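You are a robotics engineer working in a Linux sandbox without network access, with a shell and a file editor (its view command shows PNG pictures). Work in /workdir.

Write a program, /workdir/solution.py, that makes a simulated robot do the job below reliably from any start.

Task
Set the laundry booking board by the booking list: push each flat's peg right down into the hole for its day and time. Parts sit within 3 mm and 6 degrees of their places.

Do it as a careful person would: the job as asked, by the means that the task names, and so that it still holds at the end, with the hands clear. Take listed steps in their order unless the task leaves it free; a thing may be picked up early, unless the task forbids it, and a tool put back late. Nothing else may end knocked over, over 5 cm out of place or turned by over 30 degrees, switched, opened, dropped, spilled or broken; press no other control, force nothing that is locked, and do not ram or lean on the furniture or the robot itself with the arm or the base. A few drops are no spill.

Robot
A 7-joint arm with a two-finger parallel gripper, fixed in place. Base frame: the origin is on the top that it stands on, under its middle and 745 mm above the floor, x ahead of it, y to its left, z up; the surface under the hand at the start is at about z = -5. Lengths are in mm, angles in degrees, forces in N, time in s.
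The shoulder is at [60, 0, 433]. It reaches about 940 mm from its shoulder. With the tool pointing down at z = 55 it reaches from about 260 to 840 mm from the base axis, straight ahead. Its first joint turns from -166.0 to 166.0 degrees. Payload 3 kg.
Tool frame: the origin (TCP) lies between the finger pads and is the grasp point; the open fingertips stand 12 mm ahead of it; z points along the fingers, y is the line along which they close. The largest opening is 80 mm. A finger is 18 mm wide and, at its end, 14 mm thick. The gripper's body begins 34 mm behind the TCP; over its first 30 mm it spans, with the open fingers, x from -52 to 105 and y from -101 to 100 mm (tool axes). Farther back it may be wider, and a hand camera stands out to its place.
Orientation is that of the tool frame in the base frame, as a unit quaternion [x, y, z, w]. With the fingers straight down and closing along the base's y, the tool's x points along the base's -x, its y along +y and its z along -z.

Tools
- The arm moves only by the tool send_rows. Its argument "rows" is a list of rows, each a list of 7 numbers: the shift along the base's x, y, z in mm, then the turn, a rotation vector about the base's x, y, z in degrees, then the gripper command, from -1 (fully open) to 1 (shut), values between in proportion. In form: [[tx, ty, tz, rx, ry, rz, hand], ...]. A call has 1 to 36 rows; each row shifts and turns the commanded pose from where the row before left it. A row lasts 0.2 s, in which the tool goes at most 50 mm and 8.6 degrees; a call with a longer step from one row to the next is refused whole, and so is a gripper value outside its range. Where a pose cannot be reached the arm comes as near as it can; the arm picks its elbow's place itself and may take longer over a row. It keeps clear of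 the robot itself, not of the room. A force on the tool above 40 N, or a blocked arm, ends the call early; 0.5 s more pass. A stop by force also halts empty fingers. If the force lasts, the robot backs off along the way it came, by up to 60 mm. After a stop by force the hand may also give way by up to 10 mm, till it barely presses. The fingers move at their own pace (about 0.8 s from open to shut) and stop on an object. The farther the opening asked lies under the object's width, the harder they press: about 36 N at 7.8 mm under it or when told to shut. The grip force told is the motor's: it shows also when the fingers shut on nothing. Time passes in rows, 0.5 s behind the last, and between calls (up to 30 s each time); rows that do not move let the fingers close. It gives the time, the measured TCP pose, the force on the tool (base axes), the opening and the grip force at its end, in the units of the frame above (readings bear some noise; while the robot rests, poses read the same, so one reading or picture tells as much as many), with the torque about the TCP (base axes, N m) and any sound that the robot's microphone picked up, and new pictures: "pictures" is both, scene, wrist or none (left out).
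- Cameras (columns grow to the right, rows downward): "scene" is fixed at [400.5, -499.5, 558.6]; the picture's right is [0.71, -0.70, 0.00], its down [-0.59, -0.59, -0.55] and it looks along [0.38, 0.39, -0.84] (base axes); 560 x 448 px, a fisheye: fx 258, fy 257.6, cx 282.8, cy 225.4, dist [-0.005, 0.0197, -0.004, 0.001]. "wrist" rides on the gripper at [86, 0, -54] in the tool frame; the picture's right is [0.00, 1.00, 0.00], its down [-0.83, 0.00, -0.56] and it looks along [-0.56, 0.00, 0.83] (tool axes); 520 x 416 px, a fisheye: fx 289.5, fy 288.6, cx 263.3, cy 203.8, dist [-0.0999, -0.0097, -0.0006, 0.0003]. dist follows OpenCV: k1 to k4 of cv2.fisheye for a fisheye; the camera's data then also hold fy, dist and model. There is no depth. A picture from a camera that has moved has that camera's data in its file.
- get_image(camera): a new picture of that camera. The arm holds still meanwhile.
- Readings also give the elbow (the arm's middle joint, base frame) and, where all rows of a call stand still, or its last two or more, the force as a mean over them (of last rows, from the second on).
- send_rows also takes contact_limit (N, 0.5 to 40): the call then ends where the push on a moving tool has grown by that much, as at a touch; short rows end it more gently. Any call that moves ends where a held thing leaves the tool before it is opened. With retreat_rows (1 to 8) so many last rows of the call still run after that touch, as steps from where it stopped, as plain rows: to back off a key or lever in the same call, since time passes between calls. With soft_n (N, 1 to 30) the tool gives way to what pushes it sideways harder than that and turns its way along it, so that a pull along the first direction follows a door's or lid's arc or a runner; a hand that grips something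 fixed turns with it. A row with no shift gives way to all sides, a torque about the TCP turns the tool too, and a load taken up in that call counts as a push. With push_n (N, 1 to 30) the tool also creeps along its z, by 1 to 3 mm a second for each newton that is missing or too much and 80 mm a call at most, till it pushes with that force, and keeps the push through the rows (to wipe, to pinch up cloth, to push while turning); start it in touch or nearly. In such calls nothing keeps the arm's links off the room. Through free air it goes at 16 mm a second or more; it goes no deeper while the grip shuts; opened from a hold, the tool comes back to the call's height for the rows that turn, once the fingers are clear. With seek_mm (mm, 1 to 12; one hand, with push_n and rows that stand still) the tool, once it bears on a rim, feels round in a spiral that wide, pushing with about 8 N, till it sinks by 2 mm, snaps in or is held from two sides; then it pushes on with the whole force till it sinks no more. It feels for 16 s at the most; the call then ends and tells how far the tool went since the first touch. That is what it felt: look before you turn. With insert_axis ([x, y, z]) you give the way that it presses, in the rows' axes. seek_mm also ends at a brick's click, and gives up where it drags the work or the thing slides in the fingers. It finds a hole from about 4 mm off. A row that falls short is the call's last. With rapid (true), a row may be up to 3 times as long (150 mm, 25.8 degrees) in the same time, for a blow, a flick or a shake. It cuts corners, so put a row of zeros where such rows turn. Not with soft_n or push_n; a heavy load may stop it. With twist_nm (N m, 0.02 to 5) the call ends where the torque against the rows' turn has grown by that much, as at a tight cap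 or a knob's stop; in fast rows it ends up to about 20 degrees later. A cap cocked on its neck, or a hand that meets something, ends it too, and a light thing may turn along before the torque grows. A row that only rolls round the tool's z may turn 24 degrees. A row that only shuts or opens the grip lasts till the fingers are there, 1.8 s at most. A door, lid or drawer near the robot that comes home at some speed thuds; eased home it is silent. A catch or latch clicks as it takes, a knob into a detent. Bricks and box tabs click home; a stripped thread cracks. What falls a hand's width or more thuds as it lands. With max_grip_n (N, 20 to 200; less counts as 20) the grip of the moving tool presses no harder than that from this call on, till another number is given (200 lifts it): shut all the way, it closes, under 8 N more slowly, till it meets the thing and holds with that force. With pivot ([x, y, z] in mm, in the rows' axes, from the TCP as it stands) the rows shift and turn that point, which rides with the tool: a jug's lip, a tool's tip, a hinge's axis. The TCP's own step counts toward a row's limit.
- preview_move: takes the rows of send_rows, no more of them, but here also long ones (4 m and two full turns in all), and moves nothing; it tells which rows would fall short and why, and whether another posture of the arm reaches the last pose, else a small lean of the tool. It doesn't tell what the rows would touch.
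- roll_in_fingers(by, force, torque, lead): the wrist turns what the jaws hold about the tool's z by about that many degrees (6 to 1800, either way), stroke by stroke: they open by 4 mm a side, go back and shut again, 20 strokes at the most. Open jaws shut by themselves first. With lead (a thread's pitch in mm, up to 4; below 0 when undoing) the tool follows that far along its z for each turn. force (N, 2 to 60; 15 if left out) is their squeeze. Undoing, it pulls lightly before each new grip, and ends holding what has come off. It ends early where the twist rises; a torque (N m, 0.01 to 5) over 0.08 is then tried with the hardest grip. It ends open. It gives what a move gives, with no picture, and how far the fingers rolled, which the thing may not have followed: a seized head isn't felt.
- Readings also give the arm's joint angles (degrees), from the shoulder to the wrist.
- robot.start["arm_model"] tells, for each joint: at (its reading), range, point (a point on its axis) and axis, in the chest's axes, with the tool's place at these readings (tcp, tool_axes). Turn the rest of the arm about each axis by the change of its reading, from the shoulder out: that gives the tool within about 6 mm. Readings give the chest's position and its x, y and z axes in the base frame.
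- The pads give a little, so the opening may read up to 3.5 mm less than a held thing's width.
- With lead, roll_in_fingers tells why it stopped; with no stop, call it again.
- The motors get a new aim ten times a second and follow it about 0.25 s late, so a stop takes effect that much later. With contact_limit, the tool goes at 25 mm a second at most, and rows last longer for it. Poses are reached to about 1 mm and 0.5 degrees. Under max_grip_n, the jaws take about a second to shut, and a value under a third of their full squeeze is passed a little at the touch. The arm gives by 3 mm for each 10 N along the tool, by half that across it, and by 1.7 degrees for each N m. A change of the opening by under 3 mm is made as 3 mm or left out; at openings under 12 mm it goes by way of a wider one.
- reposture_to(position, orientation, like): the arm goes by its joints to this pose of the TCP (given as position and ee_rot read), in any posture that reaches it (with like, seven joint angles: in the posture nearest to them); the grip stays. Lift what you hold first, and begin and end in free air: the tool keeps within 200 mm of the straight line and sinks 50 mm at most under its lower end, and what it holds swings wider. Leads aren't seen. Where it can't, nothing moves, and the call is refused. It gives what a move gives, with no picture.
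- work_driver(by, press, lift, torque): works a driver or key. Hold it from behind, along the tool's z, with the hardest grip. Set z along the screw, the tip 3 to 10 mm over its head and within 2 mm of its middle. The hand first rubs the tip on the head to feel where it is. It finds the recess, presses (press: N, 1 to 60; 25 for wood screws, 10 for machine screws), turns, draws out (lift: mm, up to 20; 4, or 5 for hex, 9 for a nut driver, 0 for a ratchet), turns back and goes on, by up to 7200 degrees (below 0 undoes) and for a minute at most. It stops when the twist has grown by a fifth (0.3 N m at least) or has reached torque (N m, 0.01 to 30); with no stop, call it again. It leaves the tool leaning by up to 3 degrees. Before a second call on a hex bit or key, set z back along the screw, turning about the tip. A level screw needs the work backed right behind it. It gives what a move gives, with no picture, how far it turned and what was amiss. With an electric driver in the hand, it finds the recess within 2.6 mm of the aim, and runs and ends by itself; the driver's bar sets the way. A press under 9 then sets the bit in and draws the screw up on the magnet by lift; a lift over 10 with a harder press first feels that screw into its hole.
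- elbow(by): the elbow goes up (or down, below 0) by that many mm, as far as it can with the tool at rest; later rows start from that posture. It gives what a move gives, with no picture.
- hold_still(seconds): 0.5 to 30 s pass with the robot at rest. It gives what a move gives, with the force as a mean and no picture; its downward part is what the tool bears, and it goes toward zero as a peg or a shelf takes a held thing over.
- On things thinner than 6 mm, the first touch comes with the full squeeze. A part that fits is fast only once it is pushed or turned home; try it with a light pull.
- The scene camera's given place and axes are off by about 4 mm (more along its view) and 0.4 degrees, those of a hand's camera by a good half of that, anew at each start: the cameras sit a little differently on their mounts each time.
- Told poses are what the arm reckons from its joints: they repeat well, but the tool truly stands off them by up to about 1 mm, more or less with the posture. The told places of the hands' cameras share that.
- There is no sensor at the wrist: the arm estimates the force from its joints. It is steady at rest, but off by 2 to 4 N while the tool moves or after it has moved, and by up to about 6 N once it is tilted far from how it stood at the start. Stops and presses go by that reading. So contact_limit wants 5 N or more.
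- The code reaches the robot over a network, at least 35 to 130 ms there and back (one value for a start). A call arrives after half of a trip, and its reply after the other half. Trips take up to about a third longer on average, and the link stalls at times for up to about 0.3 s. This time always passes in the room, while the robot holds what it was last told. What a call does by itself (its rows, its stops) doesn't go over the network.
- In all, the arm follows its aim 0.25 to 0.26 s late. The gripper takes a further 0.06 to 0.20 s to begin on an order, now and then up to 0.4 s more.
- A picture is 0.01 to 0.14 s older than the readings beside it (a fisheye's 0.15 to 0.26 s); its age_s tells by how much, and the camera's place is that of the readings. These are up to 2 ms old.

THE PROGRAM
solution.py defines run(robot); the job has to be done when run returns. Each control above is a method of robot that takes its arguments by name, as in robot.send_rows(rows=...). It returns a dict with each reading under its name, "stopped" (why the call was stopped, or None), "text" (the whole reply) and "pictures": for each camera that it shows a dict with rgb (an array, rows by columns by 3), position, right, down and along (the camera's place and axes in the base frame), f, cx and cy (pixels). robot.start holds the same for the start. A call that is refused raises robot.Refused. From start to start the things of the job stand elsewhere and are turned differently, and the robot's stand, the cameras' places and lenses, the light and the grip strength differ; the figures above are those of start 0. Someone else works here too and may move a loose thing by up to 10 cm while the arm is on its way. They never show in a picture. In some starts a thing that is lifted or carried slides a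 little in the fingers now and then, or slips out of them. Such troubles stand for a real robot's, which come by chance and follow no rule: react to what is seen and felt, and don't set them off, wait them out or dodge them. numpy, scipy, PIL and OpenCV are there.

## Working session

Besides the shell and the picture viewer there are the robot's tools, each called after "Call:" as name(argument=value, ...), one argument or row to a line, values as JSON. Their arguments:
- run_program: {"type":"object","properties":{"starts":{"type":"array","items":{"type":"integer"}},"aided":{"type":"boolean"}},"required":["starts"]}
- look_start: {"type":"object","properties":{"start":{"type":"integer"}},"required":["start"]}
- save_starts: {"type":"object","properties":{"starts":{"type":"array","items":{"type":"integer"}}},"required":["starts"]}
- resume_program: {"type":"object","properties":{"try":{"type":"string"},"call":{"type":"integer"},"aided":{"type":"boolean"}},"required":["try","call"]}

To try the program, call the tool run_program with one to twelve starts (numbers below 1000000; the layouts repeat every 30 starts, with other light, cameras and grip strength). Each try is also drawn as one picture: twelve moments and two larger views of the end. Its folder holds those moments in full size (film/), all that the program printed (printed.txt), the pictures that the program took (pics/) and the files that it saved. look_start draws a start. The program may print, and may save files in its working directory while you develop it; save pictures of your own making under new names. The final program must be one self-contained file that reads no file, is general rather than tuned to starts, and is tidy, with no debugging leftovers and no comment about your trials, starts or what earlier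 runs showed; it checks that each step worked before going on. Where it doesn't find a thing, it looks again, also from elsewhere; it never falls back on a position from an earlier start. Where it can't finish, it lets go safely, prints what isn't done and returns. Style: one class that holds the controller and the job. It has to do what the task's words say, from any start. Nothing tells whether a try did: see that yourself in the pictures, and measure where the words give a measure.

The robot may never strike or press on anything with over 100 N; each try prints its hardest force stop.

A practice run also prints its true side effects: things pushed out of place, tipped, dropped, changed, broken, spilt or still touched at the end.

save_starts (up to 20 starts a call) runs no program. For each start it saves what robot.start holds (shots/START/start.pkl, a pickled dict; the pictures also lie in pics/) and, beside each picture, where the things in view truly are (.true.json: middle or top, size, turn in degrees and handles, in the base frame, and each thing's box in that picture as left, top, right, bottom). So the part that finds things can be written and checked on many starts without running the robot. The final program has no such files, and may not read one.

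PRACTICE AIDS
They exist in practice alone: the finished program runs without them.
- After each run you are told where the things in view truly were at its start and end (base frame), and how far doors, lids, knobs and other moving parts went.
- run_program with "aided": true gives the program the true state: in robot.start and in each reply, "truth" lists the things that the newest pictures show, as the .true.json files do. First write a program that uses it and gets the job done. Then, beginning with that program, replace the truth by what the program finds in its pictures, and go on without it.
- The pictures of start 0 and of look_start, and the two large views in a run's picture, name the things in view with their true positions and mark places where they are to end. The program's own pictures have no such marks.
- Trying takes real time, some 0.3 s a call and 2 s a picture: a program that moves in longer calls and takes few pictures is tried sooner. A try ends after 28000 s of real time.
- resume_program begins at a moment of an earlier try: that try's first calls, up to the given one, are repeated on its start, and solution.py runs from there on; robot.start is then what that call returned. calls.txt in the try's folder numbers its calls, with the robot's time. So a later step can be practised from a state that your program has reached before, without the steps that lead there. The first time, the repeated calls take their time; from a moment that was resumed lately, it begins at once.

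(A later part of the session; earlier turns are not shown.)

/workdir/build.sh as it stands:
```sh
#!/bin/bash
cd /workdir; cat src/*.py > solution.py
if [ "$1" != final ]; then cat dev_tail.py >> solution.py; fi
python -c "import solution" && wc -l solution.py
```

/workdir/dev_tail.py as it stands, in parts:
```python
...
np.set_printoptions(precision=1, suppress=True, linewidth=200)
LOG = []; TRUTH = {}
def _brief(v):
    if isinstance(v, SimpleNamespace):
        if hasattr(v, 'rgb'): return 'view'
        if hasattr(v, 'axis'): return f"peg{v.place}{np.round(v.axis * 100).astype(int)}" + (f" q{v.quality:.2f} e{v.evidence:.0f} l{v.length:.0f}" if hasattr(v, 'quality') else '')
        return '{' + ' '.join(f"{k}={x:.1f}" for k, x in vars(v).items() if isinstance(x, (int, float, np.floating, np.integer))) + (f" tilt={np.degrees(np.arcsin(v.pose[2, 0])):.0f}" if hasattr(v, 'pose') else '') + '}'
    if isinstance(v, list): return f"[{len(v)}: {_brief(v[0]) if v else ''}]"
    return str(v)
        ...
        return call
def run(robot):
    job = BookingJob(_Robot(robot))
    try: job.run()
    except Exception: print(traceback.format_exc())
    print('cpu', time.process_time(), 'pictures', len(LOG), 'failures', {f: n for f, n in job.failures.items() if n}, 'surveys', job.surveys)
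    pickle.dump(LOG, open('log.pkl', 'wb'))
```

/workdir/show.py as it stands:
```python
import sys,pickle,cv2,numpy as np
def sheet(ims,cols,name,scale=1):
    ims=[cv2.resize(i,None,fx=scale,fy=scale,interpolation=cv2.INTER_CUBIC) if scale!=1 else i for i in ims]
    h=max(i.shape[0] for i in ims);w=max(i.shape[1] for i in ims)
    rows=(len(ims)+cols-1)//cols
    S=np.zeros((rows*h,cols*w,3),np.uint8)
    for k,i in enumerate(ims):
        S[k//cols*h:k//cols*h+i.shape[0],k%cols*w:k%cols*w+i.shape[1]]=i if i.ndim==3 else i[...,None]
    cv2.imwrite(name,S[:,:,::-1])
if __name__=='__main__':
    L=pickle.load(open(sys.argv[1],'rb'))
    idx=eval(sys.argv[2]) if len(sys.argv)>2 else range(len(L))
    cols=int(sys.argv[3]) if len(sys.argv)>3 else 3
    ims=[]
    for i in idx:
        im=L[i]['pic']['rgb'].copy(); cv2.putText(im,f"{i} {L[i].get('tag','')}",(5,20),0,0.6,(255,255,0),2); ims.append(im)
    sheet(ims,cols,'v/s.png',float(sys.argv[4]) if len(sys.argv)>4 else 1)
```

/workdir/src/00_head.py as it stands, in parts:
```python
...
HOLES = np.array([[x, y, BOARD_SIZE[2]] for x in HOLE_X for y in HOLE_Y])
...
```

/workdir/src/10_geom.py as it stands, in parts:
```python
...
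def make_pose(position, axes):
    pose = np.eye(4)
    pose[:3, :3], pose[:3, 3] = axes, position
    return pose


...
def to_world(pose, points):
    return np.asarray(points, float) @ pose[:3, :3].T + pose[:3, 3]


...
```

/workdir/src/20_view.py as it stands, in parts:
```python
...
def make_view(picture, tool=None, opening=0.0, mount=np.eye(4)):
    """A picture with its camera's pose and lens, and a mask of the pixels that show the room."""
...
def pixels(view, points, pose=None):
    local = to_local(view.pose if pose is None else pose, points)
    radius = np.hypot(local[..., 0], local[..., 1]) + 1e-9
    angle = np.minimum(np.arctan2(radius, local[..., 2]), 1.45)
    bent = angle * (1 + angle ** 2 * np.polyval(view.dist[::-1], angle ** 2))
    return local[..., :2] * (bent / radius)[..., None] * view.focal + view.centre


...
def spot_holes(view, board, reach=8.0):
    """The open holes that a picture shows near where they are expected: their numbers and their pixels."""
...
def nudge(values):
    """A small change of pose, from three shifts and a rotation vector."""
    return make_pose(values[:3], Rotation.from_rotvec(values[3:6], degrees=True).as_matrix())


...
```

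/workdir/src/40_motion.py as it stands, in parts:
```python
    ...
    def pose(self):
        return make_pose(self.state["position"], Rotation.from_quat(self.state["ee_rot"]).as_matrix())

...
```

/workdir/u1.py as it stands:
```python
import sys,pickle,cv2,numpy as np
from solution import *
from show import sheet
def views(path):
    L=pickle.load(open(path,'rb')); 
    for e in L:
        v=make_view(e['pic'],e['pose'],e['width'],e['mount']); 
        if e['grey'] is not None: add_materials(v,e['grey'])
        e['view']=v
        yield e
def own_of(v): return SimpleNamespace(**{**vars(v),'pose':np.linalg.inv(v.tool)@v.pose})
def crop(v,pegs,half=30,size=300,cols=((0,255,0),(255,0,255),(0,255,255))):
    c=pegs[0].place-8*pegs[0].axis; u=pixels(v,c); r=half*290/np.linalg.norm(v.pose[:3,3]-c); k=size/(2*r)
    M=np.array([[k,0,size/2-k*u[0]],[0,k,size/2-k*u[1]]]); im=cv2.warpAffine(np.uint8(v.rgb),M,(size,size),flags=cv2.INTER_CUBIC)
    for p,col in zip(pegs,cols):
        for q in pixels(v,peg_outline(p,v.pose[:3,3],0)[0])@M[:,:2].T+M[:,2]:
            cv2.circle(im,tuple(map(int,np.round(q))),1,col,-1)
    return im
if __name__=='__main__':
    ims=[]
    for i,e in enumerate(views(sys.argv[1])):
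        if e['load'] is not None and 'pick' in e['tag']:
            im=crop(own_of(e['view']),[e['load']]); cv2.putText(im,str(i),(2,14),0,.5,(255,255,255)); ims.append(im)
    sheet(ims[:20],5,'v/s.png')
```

Call:
run_program(
  starts=[1,18,27],
)

```text
start 1: the program ran to its end; ended at 585 s after 344 calls; force stops 0; side effects: none; picture: runs/012_start1/film.png
truly, at the start (base frame, mm): booking board middle [523.0, 240.0, 11.0], turned 135.0 degrees; yellow booking peg middle [430.0, 481.0, 16.0], turned 89.0 degrees; blue booking peg middle [732.0, 92.0, 24.0], turned 130.0 degrees; green booking peg middle [748.0, 22.0, 24.0], turned 130.0 degrees; white booking peg middle [254.0, 452.0, 24.0], turned 140.0 degrees; orange booking peg middle [228.0, 348.0, 8.0], turned -46.0 degrees; black booking peg middle [830.0, 25.0, 16.0], turned 41.0 degrees; pink booking peg middle [297.0, 502.0, 24.0], turned 140.0 degrees; purple booking peg middle [356.0, 387.0, 8.0], turned 43.0 degrees; brown booking peg middle [604.0, -12.0, 8.0], turned -39.0 degrees; beige peg block middle [300.0, 456.0, 10.0], turned 140.0 degrees; booking list middle [344.0, 77.0, 128.0], turned 138.0 degrees
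truly, at the end (base frame, mm): booking board middle [523.0, 240.0, 11.0], turned 135.0 degrees; red booking peg middle [556.0, 316.0, 26.0], turned 170.0 degrees; yellow booking peg middle [578.0, 141.0, 26.0], turned 42.0 degrees; blue booking peg middle [453.0, 343.0, 26.0], turned 160.0 degrees; green booking peg middle [620.0, 250.0, 26.0], turned 160.0 degrees; white booking peg middle [381.0, 337.0, 26.0], turned 120.0 degrees; orange booking peg middle [550.0, 245.0, 26.0], turned 79.0 degrees; black booking peg middle [446.0, 272.0, 26.0], turned 56.0 degrees; pink booking peg middle [459.0, 413.0, 26.0], turned 106.0 degrees; purple booking peg middle [616.0, 180.0, 26.0], turned -108.0 degrees; brown booking peg middle [479.0, 239.0, 26.0], turned -95.0 degrees; booking list middle [344.0, 77.0, 128.0], turned 138.0 degrees; brown peg block middle [727.0, 47.0, 10.0], turned 130.0 degrees; beige peg block middle [300.0, 457.0, 10.0], turned 140.0 degrees
 [-0.1  0.6  9. ] 65.0 -> [-0.1 -0.9 10. ] 65.0 q0.67 w24.9
    ! send_rows {'contact_limit': 8.0} stopped in row 10: the force on the tool changed by as much  [ 626.6 -128.8   32.6] [1.7 1.6 3.5] 24.9
   476s p85 confirm:brown -> True peg[ 626.1 -119.9   26.6][  0   0 100] q0.98 e69 l86 cpu0
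  go 40 {width=26.0 cost=19.3 gap=7.0 opening=40.0 descent=55.0 tilt=0} hang 0
  482s p86 confirm:brown -> True peg[ 626.4 -119.8   26.6][  0   0 100] q0.75 e66 l132 cpu0
  p87 load [-0. -0.  5.] 0.0 -> [-0.5  0.2  5.1] 0.0 q0.64 w25.1
 488s p87 pick:brown -> True  cpu1
  p88 load [-0.5  0.2  5.1] 0.0 -> [-0.5  0.3  5.8] 0.0 q0.63 w25.1
  500s p88 push_home -> True depth 22.1 cpu0
   503s p89 confirm:brown -> True peg[477.8 239.9  36.6][  0   0 100] q0.71 e70 l98 cpu0
503s p89 bring_home:brown -> True  cpu7
  507s p90 confirm:yellow -> True peg[500.9 536.9  26.6][  0   0 100] q0.99 e68 l82 cpu0
  go 24 {width=26.0 cost=17.1 gap=7.0 opening=40.0 descent=55.0 tilt=0} hang 0
  511s p91 confirm:yellow -> True peg[500.6 537.1  26.6][  0   0 100] q0.84 e78 l132 cpu0
  p92 load [0. 0. 5.] 0.0 -> [-0.4  1.   5.1] 0.0 q0.71 w25.1
 518s p92 pick:yellow -> True  cpu1
  p93 load [-0.4  1.   5.1] 0.0 -> [-0.5 -0.3  5.2] 0.0 q0.67 w25.1
  529s p93 push_home -> True depth 21.7 cpu0
   532s p94 confirm:yellow -> True peg[575.8 142.2  36.6][  0   0 100] q0.86 e85 l98 cpu0
532s p94 bring_home:yellow -> True  cpu2
554s p102 survey -> None 
      blue peg[450.9 343.1  36.6][  0   0 100] q0.94 e91 l379 board[122.2 -22.1  42. ]
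      purple peg[613.6 180.2  36.6][  0   0 100] q0.93 e87 l383 board[-108.   -22.3   42. ]
      yellow peg[575.5 142.   36.6][  0   0 100] q0.89 e86 l384 board[-108.2   31.7   42. ]
      green peg[618.8 250.8  36.6][  0   0 100] q0.92 e86 l364 board[-61.7 -75.8  42. ]
      black peg[444.9 272.1  36.6][  0   0 100] q0.85 e83 l381 board[76.1 32.2 42. ]
      orange peg[548.  245.1  36.6][  0   0 100] q0.89 e82 l379 board[-15.9 -21.7  42. ]
      red peg[554.5 316.   36.6][  0   0 100] q0.88 e81 l379 board[ 29.8 -76.3  42. ]
      brown peg[477.4 239.3  36.6][  0   0 100] q0.85 e79 l381 board[29.9 32.4 42. ]
      pink peg[456.9 413.8  36.6][  0   0 100] q0.72 e70 l378 board[168.  -76.3  42. ]
      white peg[379.8 337.4  36.6][  0   0 100] q0.28 e27 l381 board[168.3  32.2  42. ]
      missing [] blocks [array([311.6,   5.3,  -0. ]), array([-280.3,   -7.4,   -0. ])] cpu40
The board is set by the list.
cpu 131.773516657 pictures 102 failures {'yellow': 1} surveys 3

start 18: the program ran to its end; ended at 822 s after 450 calls; force stops 0; side effects: none; picture: runs/012_start18/film.png
truly, at the start (base frame, mm): booking board middle [488.0, 276.0, 11.0], turned 135.0 degrees; red booking peg middle [708.0, -74.0, 8.0], turned 33.0 degrees; yellow booking peg middle [292.0, 543.0, 24.0], turned 162.0 degrees; blue booking peg middle [689.0, 160.0, 8.0], turned -101.0 degrees; green booking peg middle [734.0, 35.0, 24.0], turned 128.0 degrees; white booking peg middle [201.0, 469.0, 24.0], turned 162.0 degrees; orange booking peg middle [252.0, 419.0, 24.0], turned 162.0 degrees; black booking peg middle [846.0, 101.0, 8.0], turned 136.0 degrees; pink booking peg middle [221.0, 532.0, 24.0], turned 162.0 degrees; purple booking peg middle [337.0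, 463.0, 8.0], turned -108.0 degrees; brown booking peg middle [598.0, 78.0, 8.0], turned 55.0 degrees; booking list middle [333.0, 85.0, 128.0], turned 138.0 degrees; brown peg block middle [714.0, 60.0, 10.0], turned 128.0 degrees
truly, at the end (base frame, mm): booking board middle [488.0, 276.0, 11.0], turned 135.0 degrees; red booking peg middle [520.0, 351.0, 26.0], turned -69.0 degrees; yellow booking peg middle [541.0, 177.0, 26.0], turned 112.0 degrees; blue booking peg middle [417.0, 377.0, 26.0], turned -123.0 degrees; green booking peg middle [585.0, 285.0, 26.0], turned 148.0 degrees; white booking peg middle [346.0, 373.0, 26.0], turned 137.0 degrees; orange booking peg middle [515.0, 280.0, 26.0], turned 123.0 degrees; black booking peg middle [412.0, 307.0, 26.0], turned -95.0 degrees; pink booking peg middle [423.0, 449.0, 26.0], turned 137.0 degrees; purple booking peg middle [580.0, 216.0, 26.0], turned 108.0 degrees; brown booking peg middle [443.0, 275.0, 26.0], turned 17.0 degrees; booking list middle [333.0, 85.0, 128.0], turned 138.0 degrees; brown peg block middle [716.0, 61.0, 10.0], turned 128.0 degrees; beige peg block middle [242.0, 492.0, 10.0], turned 163.0 degrees
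 -76.5  42. ]
      white peg[347.  373.7  36.3][  0   0 100] q0.32 e30 l377 board[168.2  32.1  42. ]
      missing [] blocks [array([-313.1,   -9.5,    0. ]), array([327.1,  21.3,   0. ])] cpu44
  720s p124 confirm:black -> True peg[ 637.1 -123.2    7.3][49 87  0] q0.96 e84 l150 cpu0
  go 3 {width=26.0 cost=145.8 gap=3.5 opening=40.0 descent=55.0 tilt=47} hang -43
  723s p125 confirm:black -> True peg[ 638.1 -123.4    7.3][52 86  0] q0.89 e75 l152 cpu0
  p126 load [-3.1  0.   8.4] -43.0 -> [-2.8  0.2  8.4] -43.0 q0.87 w24.9
 730s p126 pick:black -> True  cpu2
  go 11 {yaw=280.0 lean=0.0 cost=21.3 descent=40.0 tilt=-43} 
  p127 load [-2.8  0.2  8.4] -43.0 -> [-2.7 -0.1 10.2] -43.0 q0.68 w24.9
   741s p128 confirm:black -> True peg[ 635.6 -124.5   26.3][  0   0 100] q0.76 e55 l154 cpu0
  745s p129 confirm:black -> True peg[ 637.5 -125.4   26.3][  0   0 100] q0.95 e65 l82 cpu0
  go 10 {width=26.0 cost=19.4 gap=7.0 opening=40.0 descent=55.0 tilt=0} hang 0
  749s p130 confirm:black -> True peg[ 637.4 -125.9   26.3][  0   0 100] q0.79 e71 l133 cpu0
  p131 load [-0.  0.  5.] 0.0 -> [-1.2  1.1  5. ] 0.0 q0.79 w25.2
 755s p131 pick:black -> True  cpu1
  p132 load [-1.2  1.1  5. ] 0.0 -> [-1.3  1.7  4.6] 0.0 q0.84 w25.2
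  768s p132 push_home -> True depth 21.9 cpu0
   771s p133 confirm:black -> True peg[413.  308.6  36.3][  0   0 100] q0.86 e85 l98 cpu0
771s p133 bring_home:black -> True  cpu4
791s p141 survey -> None 
      purple peg[580.3 216.9  36.3][  0   0 100] q0.92 e89 l284 board[-107.6  -22.3   42. ]
      blue peg[417.9 378.9  36.3][  0   0 100] q0.91 e88 l378 board[121.8 -21.8  42. ]
      green peg[586.  286.9  36.3][  0   0 100] q0.92 e87 l360 board[-62.1 -75.8  42. ]
      orange peg[515.6 281.8  36.3][  0   0 100] q0.89 e83 l378 board[-15.9 -22.3  42. ]
      red peg[521.3 352.2  36.3][  0   0 100] q0.90 e81 l329 board[ 29.9 -76.1  42. ]
      black peg[412.7 308.3  36.3][  0   0 100] q0.82 e80 l379 board[75.6 31.8 42. ]
      yellow peg[541.9 178.4  36.3][  0   0 100] q0.84 e78 l363 board[-107.7   32.2   42. ]
      pink peg[423.9 450.2  36.3][  0   0 100] q0.75 e73 l284 board[168.1 -76.4  42. ]
      brown peg[444.7 275.9  36.3][  0   0 100] q0.84 e70 l356 board[30.  32.1 42. ]
      white peg[347.4 373.8  36.3][  0   0 100] q0.40 e38 l355 board[168.   31.8  42. ]
      missing [] blocks [array([327.1,  22.1,   0. ]), array([-312.2,   -8.9,    0. ])] cpu33
The board is set by the list.
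cpu 235.040254439 pictures 141 failures {'black': 3} surveys 5

start 27: the program ran to its end; ended at 571 s after 338 calls; force stops 0; side effects: none; picture: runs/012_start27/film.png
truly, at the start (base frame, mm): booking board middle [471.0, 188.0, 11.0], turned 133.0 degrees; red booking peg middle [616.0, -113.0, 8.0], turned 136.0 degrees; yellow booking peg middle [437.0, 504.0, 16.0], turned 39.0 degrees; blue booking peg middle [685.0, 87.0, 8.0], turned 11.0 degrees; green booking peg middle [729.0, -35.0, 24.0], turned 138.0 degrees; white booking peg middle [230.0, 417.0, 24.0], turned 135.0 degrees; orange booking peg middle [252.0, 349.0, 24.0], turned 135.0 degrees; black booking peg middle [871.0, 69.0, 16.0], turned -57.0 degrees; pink booking peg middle [310.0, 534.0, 16.0], turned 19.0 degrees; purple booking peg middle [298.0, 395.0, 24.0], turned 135.0 degrees; brown booking peg middle [659.0, -17.0, 24.0], turned 138.0 degrees; booking list middle [308.0, 25.0, 128.0], turned 135.0 degrees; brown peg block middle [705.0, -14.0, 10.0], turned 138.0 degrees
truly, at the end (base frame, mm): booking board middle [471.0, 188.0, 11.0], turned 133.0 degrees; red booking peg middle [506.0, 262.0, 26.0], turned -155.0 degrees; yellow booking peg middle [522.0, 88.0, 26.0], turned 51.0 degrees; blue booking peg middle [404.0, 292.0, 26.0], turned 34.0 degrees; green booking peg middle [569.0, 195.0, 26.0], turned 157.0 degrees; white booking peg middle [332.0, 289.0, 26.0], turned 149.0 degrees; orange booking peg middle [497.0, 192.0, 26.0], turned 95.0 degrees; black booking peg middle [396.0, 222.0, 26.0], turned 164.0 degrees; pink booking peg middle [412.0, 363.0, 26.0], turned -1.0 degrees; purple booking peg middle [561.0,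 125.0, 26.0], turned 55.0 degrees; brown booking peg middle [427.0, 189.0, 26.0], turned 129.0 degrees; booking list middle [308.0, 25.0, 128.0], turned 135.0 degrees; beige peg block middle [276.0, 417.0, 10.0], turned 135.0 degrees
6] -135.0 -> [-22.6  -0.5  22.7] -135.0 q0.60 w15.9
 460s p78 pick:black -> True  cpu2
  go 11 {yaw=300.0 lean=100.0 cost=41.3 descent=40.0 tilt=-35} 
  p79 load [-22.6  -0.5  22.7] -135.0 -> [-22.6  -0.2  25.1] -135.0 q0.60 w15.9
   471s p80 confirm:black -> True peg[748.4 203.8   7.3][-52  85   0] q0.80 e48 l119 cpu0
  474s p81 confirm:black -> True peg[750.3 200.9   7.3][-52  86   0] q0.92 e78 l150 cpu0
  go 10 {width=26.0 cost=128.6 gap=6.5 opening=40.0 descent=55.0 tilt=51} hang -39
  478s p82 confirm:black -> True peg[749.6 200.7   7.3][-52  85   0] q0.94 e81 l149 cpu0
  p83 load [-3.7  0.   8.1] -39.0 -> [-2.7 -0.7  8.3] -39.0 q0.88 w25.1
 485s p83 pick:black -> True  cpu2
  go 40 {yaw=320.0 lean=0.0 cost=34.2 descent=40.0 tilt=-39} 
  p84 load [-2.7 -0.7  8.3] -39.0 -> [-2.7 -0.6  9.4] -39.0 q0.86 w25.1
   496s p85 confirm:black -> True peg[686.7 269.6  26.3][  0   0 100] q0.89 e73 l147 cpu0
  go 24 {width=26.0 cost=15.9 gap=7.0 opening=40.0 descent=55.0 tilt=0} hang 0
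  500s p86 confirm:black -> True peg[687.8 268.8  26.3][  0   0 100] q0.79 e71 l132 cpu0
  p87 load [0. 0. 5.] 0.0 -> [-0.4 -0.7  5. ] 0.0 q0.70 w25.3
 507s p87 pick:black -> True  cpu1
  p88 load [-0.4 -0.7  5. ] 0.0 -> [-0.4 -1.   5.3] 0.0 q0.80 w25.3
  518s p88 push_home -> True depth 22.7 cpu0
   521s p89 confirm:black -> True peg[397.  223.2  36.3][  0   0 100] q0.88 e87 l98 cpu0
521s p89 bring_home:black -> True  cpu7
539s p97 survey -> None 
      purple peg[562.8 126.6  36.3][  0   0 100] q0.91 e87 l380 board[-107.8  -22.5   42. ]
      red peg[507.4 263.9  36.3][  0   0 100] q0.90 e85 l278 board[ 30.  -76.5  42. ]
      blue peg[405.  293.6  36.3][  0   0 100] q0.87 e84 l375 board[121.9 -22.5  42. ]
      yellow peg[523.5  89.3  36.3][  0   0 100] q0.88 e80 l285 board[-107.9   31.7   42. ]
      brown peg[428.4 189.9  36.3][  0   0 100] q0.84 e80 l378 board[30.5 31.7 42. ]
      black peg[396.9 222.9  36.3][  0   0 100] q0.77 e75 l378 board[76.1 32.  42. ]
      green peg[570.6 196.9  36.3][  0   0 100] q0.92 e74 l253 board[-62.1 -76.5  42. ]
      orange peg[499.4 193.3  36.3][  0   0 100] q0.87 e73 l257 board[-15.8 -22.2  42. ]
      pink peg[412.7 364.7  36.3][  0   0 100] q0.56 e52 l281 board[168.4 -76.9  42. ]
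      white peg[333.5 289.9  36.3][  0   0 100] q0.26 e19 l345 board[168.3  32.1  42. ]
      missing [] blocks [array([301.8, -15.7,   0. ]), array([-308.6,  -33.1,    0. ])] cpu35
The board is set by the list.
cpu 115.783747752 pictures 97 failures {} surveys 2
```

```bash
cd /workdir && python - <<'E'
s=open('dev_tail.py').read()
s=s.replace("LOG = []; TRUTH = {}","LOG = []; LINES = []; _print = print\ndef note(*a): LINES.append(' '.join(map(str, a)))")
a=s.index("def _brief"); b=s.index("def run(robot):")
s=s[:a]+s[a:b].replace("print(","note(")+s[b:]
s+="\n    open('log.txt', 'w').write('\\n'.join(LINES) + '\\n')\n"
open('dev_tail.py','w').write(s)
E
./build.sh; grep -v "^      " runs/012_start18/printed.txt | cut -c1-150 | awk '/black|brown|blue/||/go |load|!/' | sed -n '38,150p'; grep -n "yellow" runs/012_start1/printed.txt | cut -c1-150
```

```text
1734 solution.py
  p44 load [ 0.1 -0.9  8.9] 58.0 -> [0.1 1.4 9.7] 58.0 q0.97 w24.9
  go 40 {width=26.0 cost=19.2 gap=7.0 opening=40.0 descent=55.0 tilt=0} hang 0
  p47 load [0. 0. 5.] 0.0 -> [-0.8  1.8  5. ] 0.0 q0.86 w25.2
  p48 load [-0.8  1.8  5. ] 0.0 -> [-0.9  1.4  4.2] 0.0 q0.83 w25.2
    ! send_rows {'contact_limit': 8.0} stopped in row 12: the force on the tool changed by as much  [521.2 350.9  60.6] [-0.6 -0.5  0.2] 25.2
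     ! send_rows {'push_n': 10.0, 'seek_mm': 5} stopped in row 8: it sank and bears again, or is held from t [520.2 351.2  40.9] [0.2 0.1 0. ] 25.2
  298s p50 confirm:black -> True peg[855.  109.8   7.3][71 71  0] q0.94 e81 l150 cpu0
  go 3 {width=26.0 cost=238.8 gap=4.3 opening=40.0 descent=55.0 tilt=25} hang 115
  302s p51 confirm:black -> True peg[854.1 110.5   7.3][72 70  0] q0.91 e79 l154 cpu0
  p52 load [-2.5  0.   5.4] 115.0 -> [-4.3 -0.4  5.3] 115.0 q0.81 w24.9
 308s p52 pick:black -> True  cpu2
  go 20 {yaw=60.0 lean=-90.0 cost=30.8 descent=40.0 tilt=25} 
  p53 load [-4.3 -0.4  5.3] 115.0 -> [-4.3  0.5  5.6] 115.0 q0.83 w24.9
   317s p54 confirm:black -> True peg[ 637.4 -123.2    7.3][51 86  0] q0.89 e76 l154 cpu0
  318s p55 confirm:black -> True peg[ 636.4 -123.3    7.3][49 87  0] q0.91 e76 l150 cpu0
  go 4 {width=26.0 cost=152.8 gap=3.4 opening=40.0 descent=55.0 tilt=55} hang -35
  324s p56 confirm:black -> True peg[ 637.6 -123.4    7.3][50 87  0] q0.90 e74 l149 cpu0
    ! send_rows {'contact_limit': 8.0} stopped in row 12: the force on the tool changed by as much  [ 635.9 -127.1   23.3] [ 0.2 -1.7 -1.4] 41.1
 329s p56 pick:black -> False  cpu1
329s p56 bring_home:black -> False  cpu4
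  go 24 {width=26.0 cost=33.9 gap=3.0 opening=40.0 descent=55.0 tilt=0} hang 0
  p67 load [0. 0. 5.] 0.0 -> [-0.7  0.5  4.9] 0.0 q0.76 w25.2
  p68 load [-0.7  0.5  4.9] 0.0 -> [-0.7 -0.5  4.9] 0.0 q0.68 w25.2
  go 24 {width=26.0 cost=30.0 gap=3.0 opening=40.0 descent=55.0 tilt=0} hang 0
  p71 load [0. 0. 5.] 0.0 -> [0.  0.2 5. ] 0.0 q0.84 w25.2
  p72 load [0.  0.2 5. ] 0.0 -> [ 0.  -0.5  5.2] 0.0 q0.83 w25.2
  go 12 {width=26.0 cost=238.0 gap=4.4 opening=40.0 descent=55.0 tilt=12} hang 102
  p76 load [-1.2  0.   5.9] 102.0 -> [-2.6 -1.2  5.8] 102.0 q0.75 w24.9
  go 19 {yaw=100.0 lean=-90.0 cost=21.6 descent=40.0 tilt=12} 
  p77 load [-2.6 -1.2  5.8] 102.0 -> [-2.6  0.9  6.6] 102.0 q0.77 w24.9
  go 18 {width=26.0 cost=132.7 gap=6.1 opening=40.0 descent=55.0 tilt=-32} hang 58
  p81 load [ 0.8 -0.   8.9] 58.0 -> [0.3 0.9 8.9] 58.0 q0.98 w24.9
  go 27 {yaw=300.0 lean=0.0 cost=18.6 descent=40.0 tilt=58} 
  p82 load [0.3 0.9 8.9] 58.0 -> [ 0.2 -0.7  7.6] 58.0 q0.94 w24.9
    ! send_rows {'contact_limit': 8.0} stopped in row 10: the force on the tool changed by as much  [ 81.8 516.9  31.2] [-0.3 -2.9  1. ] 24.9
  go 40 {width=26.0 cost=18.9 gap=7.0 opening=40.0 descent=55.0 tilt=0} hang 0
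  p85 load [0. 0. 5.] 0.0 -> [-0.2 -0.6  5. ] 0.0 q0.79 w25.2
  p86 load [-0.2 -0.6  5. ] 0.0 -> [-0.2  1.1  5.4] 0.0 q0.93 w25.2
  501s p88 confirm:blue -> True peg[679.6 163.7   7.3][-98  18   0] q0.95 e82 l150 cpu0
  go 2 {width=32.5 cost=257.5 gap=6.9 opening=46.5 descent=55.0 tilt=0} hang -90
  507s p89 confirm:blue -> True peg[678.5 163.5   7.3][-98  21   0] q0.91 e71 l138 cpu0
  p90 load [0. 0. 6.] -90.0 -> [0. 0. 6.] -90.0 q0.00 w30.9
 513s p90 pick:blue -> True  cpu2
  go 18 {yaw=40.0 lean=90.0 cost=36.7 descent=40.0 tilt=0} 
  p91 load [0. 0. 6.] -90.0 -> [0. 0. 6.] -90.0 q0.00 w30.9
   524s p92 confirm:blue -> True peg[ 65.9 448.3   7.3][-35 -94   0] q0.88 e66 l138 cpu0
  528s p93 confirm:blue -> True peg[ 66.  449.6   7.3][-35 -94   0] q0.96 e84 l150 cpu0
  go 22 {width=26.0 cost=142.4 gap=6.5 opening=40.0 descent=55.0 tilt=51} hang -39
  535s p94 confirm:blue -> True peg[ 65.7 449.1   7.3][-35 -94   0] q0.98 e88 l152 cpu0
  p95 load [-3.7  0.   8.1] -39.0 -> [-4.1  0.3  8.2] -39.0 q0.79 w24.9
 541s p95 pick:blue -> True  cpu2
  go 40 {yaw=80.0 lean=0.0 cost=20.5 descent=40.0 tilt=-39} 
  p96 load [-4.1  0.3  8.2] -39.0 -> [-4.1  0.4  7.7] -39.0 q0.83 w24.9
   553s p97 confirm:blue -> True peg[ 64.5 448.   26.3][  0   0 100] q0.84 e67 l154 cpu0
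  go 24 {width=26.0 cost=16.3 gap=7.0 opening=40.0 descent=55.0 tilt=0} hang 0
  557s p98 confirm:blue -> True peg[ 64.2 448.1  26.3][  0   0 100] q0.82 e76 l133 cpu0
  p99 load [0. 0. 5.] 0.0 -> [-1.   0.9  5. ] 0.0 q0.88 w25.2
 564s p99 pick:blue -> True  cpu1
  p100 load [-1.   0.9  5. ] 0.0 -> [-1.1 -0.4  4.8] 0.0 q0.83 w25.2
    ! send_rows {'contact_limit': 8.0} stopped in row 12: the force on the tool changed by as much  [418.3 379.1  60.4] [ 0.5 -0.3 -1.5] 25.2
     ! send_rows {'push_n': 10.0, 'seek_mm': 5} stopped in row 8: it sank and bears again, or is held from t [418.2 377.8  40.9] [ 0.2  1.  -0.6] 25.2
   581s p101 confirm:blue -> True peg[417.9 378.6  36.3][  0   0 100] q0.95 e93 l98 cpu0
581s p101 bring_home:blue -> True  cpu7
  586s p102 confirm:black -> True peg[ 637.2 -123.     7.3][50 87  0] q0.95 e83 l150 cpu0
  go 7 {width=26.0 cost=144.9 gap=4.0 opening=40.0 descent=55.0 tilt=55} hang -35
  591s p103 confirm:black -> True peg[ 638.1 -123.9    7.3][52 85  0] q0.92 e77 l149 cpu0
    ! send_rows {'contact_limit': 8.0} stopped in row 12: the force on the tool changed by as much  [ 636.8 -127.5   22.1] [-2.  -2.5  1.2] 40.2
 596s p103 pick:black -> False  cpu2
596s p103 bring_home:black -> False  cpu2
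  652s p113 confirm:black -> True peg[ 637.  -123.1    7.3][49 87  0] q0.96 e84 l150 cpu0
  go 3 {width=26.0 cost=144.9 gap=3.5 opening=40.0 descent=55.0 tilt=55} hang -35
  657s p114 confirm:black -> True peg[ 638.2 -123.8    7.3][53 85  0] q0.91 e75 l149 cpu0
    ! send_rows {'contact_limit': 8.0} stopped in row 12: the force on the tool changed by as much  [ 636.5 -128.1   20. ] [-1.2 -1.6  0.7] 40.2
 662s p114 pick:black -> False  cpu2
662s p114 bring_home:black -> False  cpu2
  720s p124 confirm:black -> True peg[ 637.1 -123.2    7.3][49 87  0] q0.96 e84 l150 cpu0
  go 3 {width=26.0 cost=145.8 gap=3.5 opening=40.0 descent=55.0 tilt=47} hang -43
  723s p125 confirm:black -> True peg[ 638.1 -123.4    7.3][52 86  0] q0.89 e75 l152 cpu0
  p126 load [-3.1  0.   8.4] -43.0 -> [-2.8  0.2  8.4] -43.0 q0.87 w24.9
 730s p126 pick:black -> True  cpu2
  go 11 {yaw=280.0 lean=0.0 cost=21.3 descent=40.0 tilt=-43} 
  p127 load [-2.8  0.2  8.4] -43.0 -> [-2.7 -0.1 10.2] -43.0 q0.68 w24.9
   741s p128 confirm:black -> True peg[ 635.6 -124.5   26.3][  0   0 100] q0.76 e55 l154 cpu0
  745s p129 confirm:black -> True peg[ 637.5 -125.4   26.3][  0   0 100] q0.95 e65 l82 cpu0
  go 10 {width=26.0 cost=19.4 gap=7.0 opening=40.0 descent=55.0 tilt=0} hang 0
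  749s p130 confirm:black -> True peg[ 637.4 -125.9   26.3][  0   0 100] q0.79 e71 l133 cpu0
  p131 load [-0.  0.  5.] 0.0 -> [-1.2  1.1  5. ] 0.0 q0.79 w25.2
 755s p131 pick:black -> True  cpu1
  p132 load [-1.2  1.1  5. ] 0.0 -> [-1.3  1.7  4.6] 0.0 q0.84 w25.2
   771s p133 confirm:black -> True peg[413.  308.6  36.3][  0   0 100] q0.86 e85 l98 cpu0
771s p133 bring_home:black -> True  cpu4
cpu 235.040254439 pictures 141 failures {'black': 3} surveys 5
8:      yellow peg[428.1 481.9  26.6][  0   0 100] q0.84 e73 l494 board[ 236.5 -104.    32. ]
18:  83s p15 confirm:yellow -> False None cpu0
19: 83s p15 pick:yellow -> False  cpu1
20:83s p15 bring_home:yellow -> False  cpu1
28:      yellow peg[501.  536.4  26.6][  0   0 100] q0.90 e71 l344 board[ 223.7 -194.1   32. ]
154:  507s p90 confirm:yellow -> True peg[500.9 536.9  26.6][  0   0 100] q0.99 e68 l82 cpu0
156:  511s p91 confirm:yellow -> True peg[500.6 537.1  26.6][  0   0 100] q0.84 e78 l132 cpu0
158: 518s p92 pick:yellow -> True  cpu1
161:   532s p94 confirm:yellow -> True peg[575.8 142.2  36.6][  0   0 100] q0.86 e85 l98 cpu0
162:532s p94 bring_home:yellow -> True  cpu2
166:      yellow peg[575.5 142.   36.6][  0   0 100] q0.89 e86 l384 board[-108.2   31.7   42. ]
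176:cpu 131.773516657 pictures 102 failures {'yellow': 1} surveys 3
```

View /workdir/runs/012_start18/film.png

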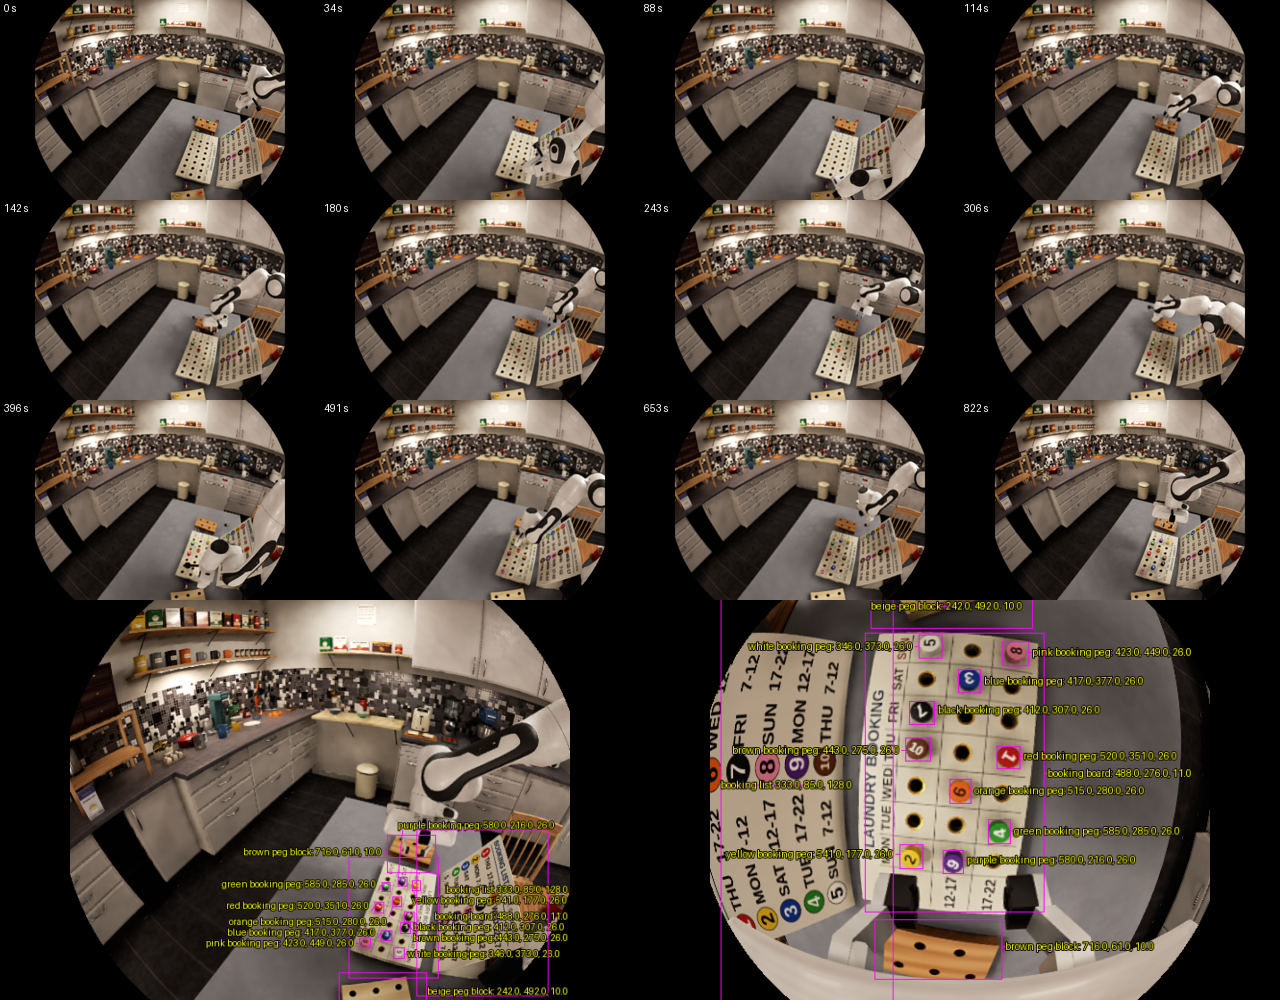

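```bash
cd /workdir && cat > u4.py <<'E'
from u1 import *
np.set_printoptions(precision=2,suppress=True,linewidth=200)
L=pickle.load(open('runs/012_start18/log.pkl','rb'))
for i,e in list(enumerate(L))[40:90]:
    v=make_view(e['pic']); r=np.linalg.inv(e['pose'])@v.told
    g=e['pic']['rgb'].mean(2)
    print(i,e['tag'][-22:],r[:3,3],Rotation.from_matrix(r[:3,:3]).as_rotvec(degrees=True),e['pic'].get('age_s'), None if e['load'] is None else e['load'].place)
E
python u4.py; sed -n 1,3p runs/012_start18/calls.txt; sed -n 60,90p runs/012_start18/calls.txt | cut -c1-200
```

```text
40 ring_home:red/pick:red [ 86.68   0.17 -53.54] [-26.54 -26.77  87.03] 0.22 None
41 ring_home:red/pick:red [ 85.42  -1.   -53.65] [-26.84 -26.98  87.07] 0.218 None
42 ring_home:red/pick:red [ 85.4   -1.25 -53.83] [-26.88 -26.86  87.05] 0.23 [0.85 0.   8.9 ]
43 _home:red/set_down:red [ 85.69   1.26 -53.28] [-26.77 -26.71  87.05] 0.226 [ 0.06 -0.92  8.86]
44 et_down:red/let_go:red [ 85.6    0.89 -53.61] [-26.71 -26.75  87.04] 0.224 None
45 ring_home:red/pick:red [ 86.01   1.48 -53.92] [-26.83 -26.69  87.01] 0.234 None
46 ring_home:red/pick:red [ 86.1    1.4  -54.36] [-26.79 -26.62  87.06] 0.239 [0. 0. 5.]
47 ng_home:red/insert:red [ 84.84   1.02 -53.94] [-26.87 -26.79  86.98] 0.219 [-0.76  1.81  5.03]
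48 insert:red/let_go:red [ 84.28   1.36 -54.46] [-26.92 -26.68  87.1 ] 0.242 None
49 _home:black/pick:black [ 86.82   0.67 -54.06] [-26.8  -26.67  87.08] 0.215 None
50 _home:black/pick:black [ 86.8   -0.42 -53.57] [-26.7  -26.79  87.06] 0.226 None
51 _home:black/pick:black [ 86.5   -0.61 -53.57] [-26.66 -26.74  86.98] 0.234 [-2.54  0.    5.44]
52 e:black/set_down:black [ 86.78   0.14 -53.44] [-26.76 -26.72  87.  ] 0.232 [-4.26 -0.43  5.34]
53 own:black/let_go:black [ 86.81   0.17 -53.49] [-26.75 -26.82  87.01] 0.213 None
54 _home:black/pick:black [ 86.56  -0.03 -53.63] [-26.71 -26.81  87.11] 0.24 None
55 _home:black/pick:black [ 84.35   0.03 -55.47] [-26.82 -26.76  87.04] 0.229 None
56 survey [ 84.56   0.57 -54.6 ] [-26.95 -26.78  87.04] 0.222 None
57 survey [ 85.07  -1.08 -54.44] [-26.84 -26.89  86.95] 0.215 None
58 survey [ 84.56  -0.58 -54.57] [-26.77 -27.    87.18] 0.218 None
59 survey [ 85.33  -0.96 -54.29] [-26.8  -26.91  87.11] 0.227 None
60 survey [ 84.7   -1.01 -54.51] [-26.85 -26.85  87.09] 0.215 None
61 survey [ 85.15  -1.53 -54.26] [-26.79 -26.97  87.01] 0.232 None
62 survey [ 84.81  -1.32 -54.25] [-26.85 -26.91  87.01] 0.24 None
63 survey [ 84.1   -0.22 -54.94] [-26.84 -26.88  87.03] 0.233 None
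64 survey/find_list [ 87.15  -0.55 -54.32] [-26.83 -26.84  87.09] 0.235 None
65 _home:white/pick:white [ 87.02   0.42 -54.1 ] [-26.68 -26.7   87.1 ] 0.24 None
66 _home:white/pick:white [ 86.91   0.44 -54.14] [-26.67 -26.66  87.02] 0.225 [0. 0. 5.]
67 ome:white/insert:white [ 86.91  -0.59 -54.09] [-26.7  -26.71  87.07] 0.212 [-0.66  0.5   4.89]
68 ert:white/let_go:white [ 86.98   0.19 -54.2 ] [-26.63 -26.82  87.02] 0.217 None
69 ng_home:pink/pick:pink [ 86.87   0.26 -54.4 ] [-26.73 -26.69  87.05] 0.231 None
70 ng_home:pink/pick:pink [ 87.34   0.18 -54.4 ] [-26.76 -26.74  87.12] 0.242 [0. 0. 5.]
71 _home:pink/insert:pink [ 86.94  -0.6  -53.86] [-26.78 -26.85  87.05] 0.228 [0.03 0.15 5.  ]
72 nsert:pink/let_go:pink [ 87.34  -0.05 -53.96] [-26.78 -26.86  87.07] 0.242 None
73 ome:purple/pick:purple [ 86.95  -0.27 -53.19] [-26.72 -26.8   87.02] 0.231 None
74 ome:purple/pick:purple [ 85.65  -1.54 -53.94] [-26.68 -26.89  87.03] 0.223 None
75 ome:purple/pick:purple [ 85.95  -1.34 -54.07] [-26.76 -26.83  87.07] 0.235 [-1.25  0.    5.87]
76 purple/set_down:purple [ 86.69   1.14 -53.87] [-26.74 -26.74  87.13] 0.232 [-2.62 -1.23  5.83]
77 n:purple/let_go:purple [ 86.32   0.73 -53.7 ] [-26.77 -26.69  87.1 ] 0.219 None
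78 ome:purple/pick:purple [ 86.09   1.1  -53.85] [-26.74 -26.64  86.98] 0.218 None
79 ome:purple/pick:purple [ 87.16   0.9  -54.74] [-26.82 -26.67  87.08] 0.217 None
80 ome:purple/pick:purple [ 86.71   1.09 -55.18] [-26.74 -26.65  87.17] 0.226 [ 0.85 -0.    8.9 ]
81 purple/set_down:purple [ 84.77  -0.99 -55.13] [-26.79 -26.95  87.02] 0.237 [0.31 0.92 8.87]
82 n:purple/let_go:purple [ 84.93  -1.15 -54.84] [-26.81 -26.89  87.12] 0.222 None
83 ome:purple/pick:purple [ 84.81  -1.02 -54.1 ] [-26.84 -26.83  86.98] 0.224 None
84 ome:purple/pick:purple [ 84.61  -1.07 -54.2 ] [-26.84 -26.83  86.98] 0.223 [0. 0. 5.]
85 e:purple/insert:purple [ 84.49   0.91 -53.94] [-26.87 -26.83  87.1 ] 0.229 [-0.16 -0.59  5.03]
86 t:purple/let_go:purple [ 84.39   0.88 -54.  ] [-26.83 -26.76  87.12] 0.239 None
87 ng_home:blue/pick:blue [ 84.03  -0.25 -54.68] [-26.79 -26.79  87.07] 0.212 None
88 ng_home:blue/pick:blue [ 85.19  -1.45 -54.03] [-26.78 -26.86  86.98] 0.221 None
89 ng_home:blue/pick:blue [ 85.45  -1.02 -54.1 ] [-26.77 -26.87  87.09] 0.243 [0. 0. 6.]
1 1.2 s send_rows
2 7.9 s reposture_to
3 8.0 s get_image
60 128.1 s send_rows
61 128.1 s get_image
62 131.2 s reposture_to
63 131.2 s get_image
64 134.5 s reposture_to
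65 135.8 s send_rows
66 135.8 s get_image
67 136.8 s send_rows
68 139.7 s send_rows
69 140.7 s send_rows
70 142.1 s send_rows
71 142.1 s get_image
72 144.3 s reposture_to
73 144.4 s get_image
74 145.2 s send_rows
75 147.8 s send_rows
76 149.1 s send_rows
77 150.5 s send_rows
78 150.6 s get_image
79 151.8 s reposture_to
80 151.8 s get_image
81 155.2 s reposture_to
82 157.5 s reposture_to
83 158.3 s send_rows
84 158.4 s get_image
85 159.3 s send_rows
86 162.2 s send_rows
87 163.2 s send_rows
88 164.7 s send_rows
89 164.8 s get_image
90 167.4 s reposture_to
```

```bash
cd /workdir && cat > u5.py <<'E'
from u1 import *
np.set_printoptions(precision=2,suppress=True,linewidth=200)
for path in sys.argv[1:]:
    L=pickle.load(open(path,'rb'))
    V=[];Rr=[]
    for e in L:
        v=make_view(e['pic'],e['pose'],e['width'],L[-1]['mount']); v.tool=e['pose']; Rr.append(np.linalg.inv(e['pose'])@v.told); V.append(v)
    r=np.array([x[:3,3] for x in Rr]); Rt=np.array([e['pose'][:3,:3] for e in L])
    A=np.concatenate([np.tile(np.eye(3),(len(L),1,1)),Rt.transpose(0,2,1)],2).reshape(-1,6); x=np.linalg.lstsq(A,r.ravel(),rcond=None)[0]
    print('const tool/base',x,'res',(r.ravel()-A@x).reshape(-1,3).std(0),'raw',r.std(0))
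    K=make_pose(r.mean(0),Rotation.from_matrix([x[:3,:3] for x in Rr]).mean().as_matrix())
    board=L[-1]['board']; good=[v for v in V if len(spot_holes(v,board,4)[0])>=7 and np.linalg.norm(v.pose[:3,3]-board[:3,3])<330]
    print(len(good))
    seen=[spot_holes(v,board,4) for v in good]
    for name in('told','tool'):
        base=[v.told if name=='told' else v.tool@K for v in good]
        def miss(p): return np.concatenate([(pixels(v,to_world(board@nudge(p),HOLES[n]),b@nudge(p[6:]))-s).ravel() for v,b,(n,s) in zip(good,base,seen)])
        f=least_squares(miss,np.zeros(12),loss='soft_l1',f_scale=.5)
        print(name,'rms',np.sqrt(np.mean(f.fun**2)).round(3),'med',np.median(np.abs(f.fun)).round(3),f.x, (board@nudge(f.x))[:3,3])
E
python u5.py runs/012_start18/log.pkl runs/012_start1/log.pkl runs/012_start27/log.pkl
```

```text
const tool/base [ 85.66   0.02 -54.61   0.64   1.22  -0.53] res [0.17 0.21 0.22] raw [1.02 0.9  0.52]
18
told rms 0.722 med 0.401 [ 0.14  0.04 -0.14 -0.03 -0.11  0.05  0.83 -2.21 -2.66 -0.12  0.1  -0.14] [488.43 277.4   -5.81]
tool rms 0.771 med 0.317 [-0.37  1.55  0.33  0.1  -0.12  0.06  0.72 -2.14 -2.94 -0.12  0.1  -0.17] [487.73 275.97  -5.35]
const tool/base [ 85.6   -0.01 -54.61  -1.19   0.22  -0.46] res [0.23 0.26 0.24] raw [0.83 0.83 0.35]
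15
told rms 0.443 med 0.228 [-0.14 -0.22  0.04 -0.01 -0.1  -0.06  0.82  0.41  1.68 -0.22  0.2  -0.14] [521.75 241.05  -5.35]
tool rms 0.393 med 0.194 [-1.75 -1.13  0.2  -0.03  0.06  0.07  1.    1.01  1.81 -0.18  0.2  -0.28] [523.54 240.56  -5.2 ]
const tool/base [ 85.62   0.   -54.6    0.64   0.98  -0.39] res [0.23 0.25 0.28] raw [0.66 0.96 0.44]
14
told rms 0.736 med 0.256 [ 0.27  0.06 -0.08 -0.11  0.03 -0.18  3.9   0.62 -0.18 -0.47  0.05  0.21] [472.16 189.68  -5.83]
tool rms 0.643 med 0.261 [ 0.08  1.57  0.14  0.    0.08 -0.22  3.78  0.33 -0.39 -0.47  0.03  0.2 ] [471.19 188.5   -5.6 ]
```

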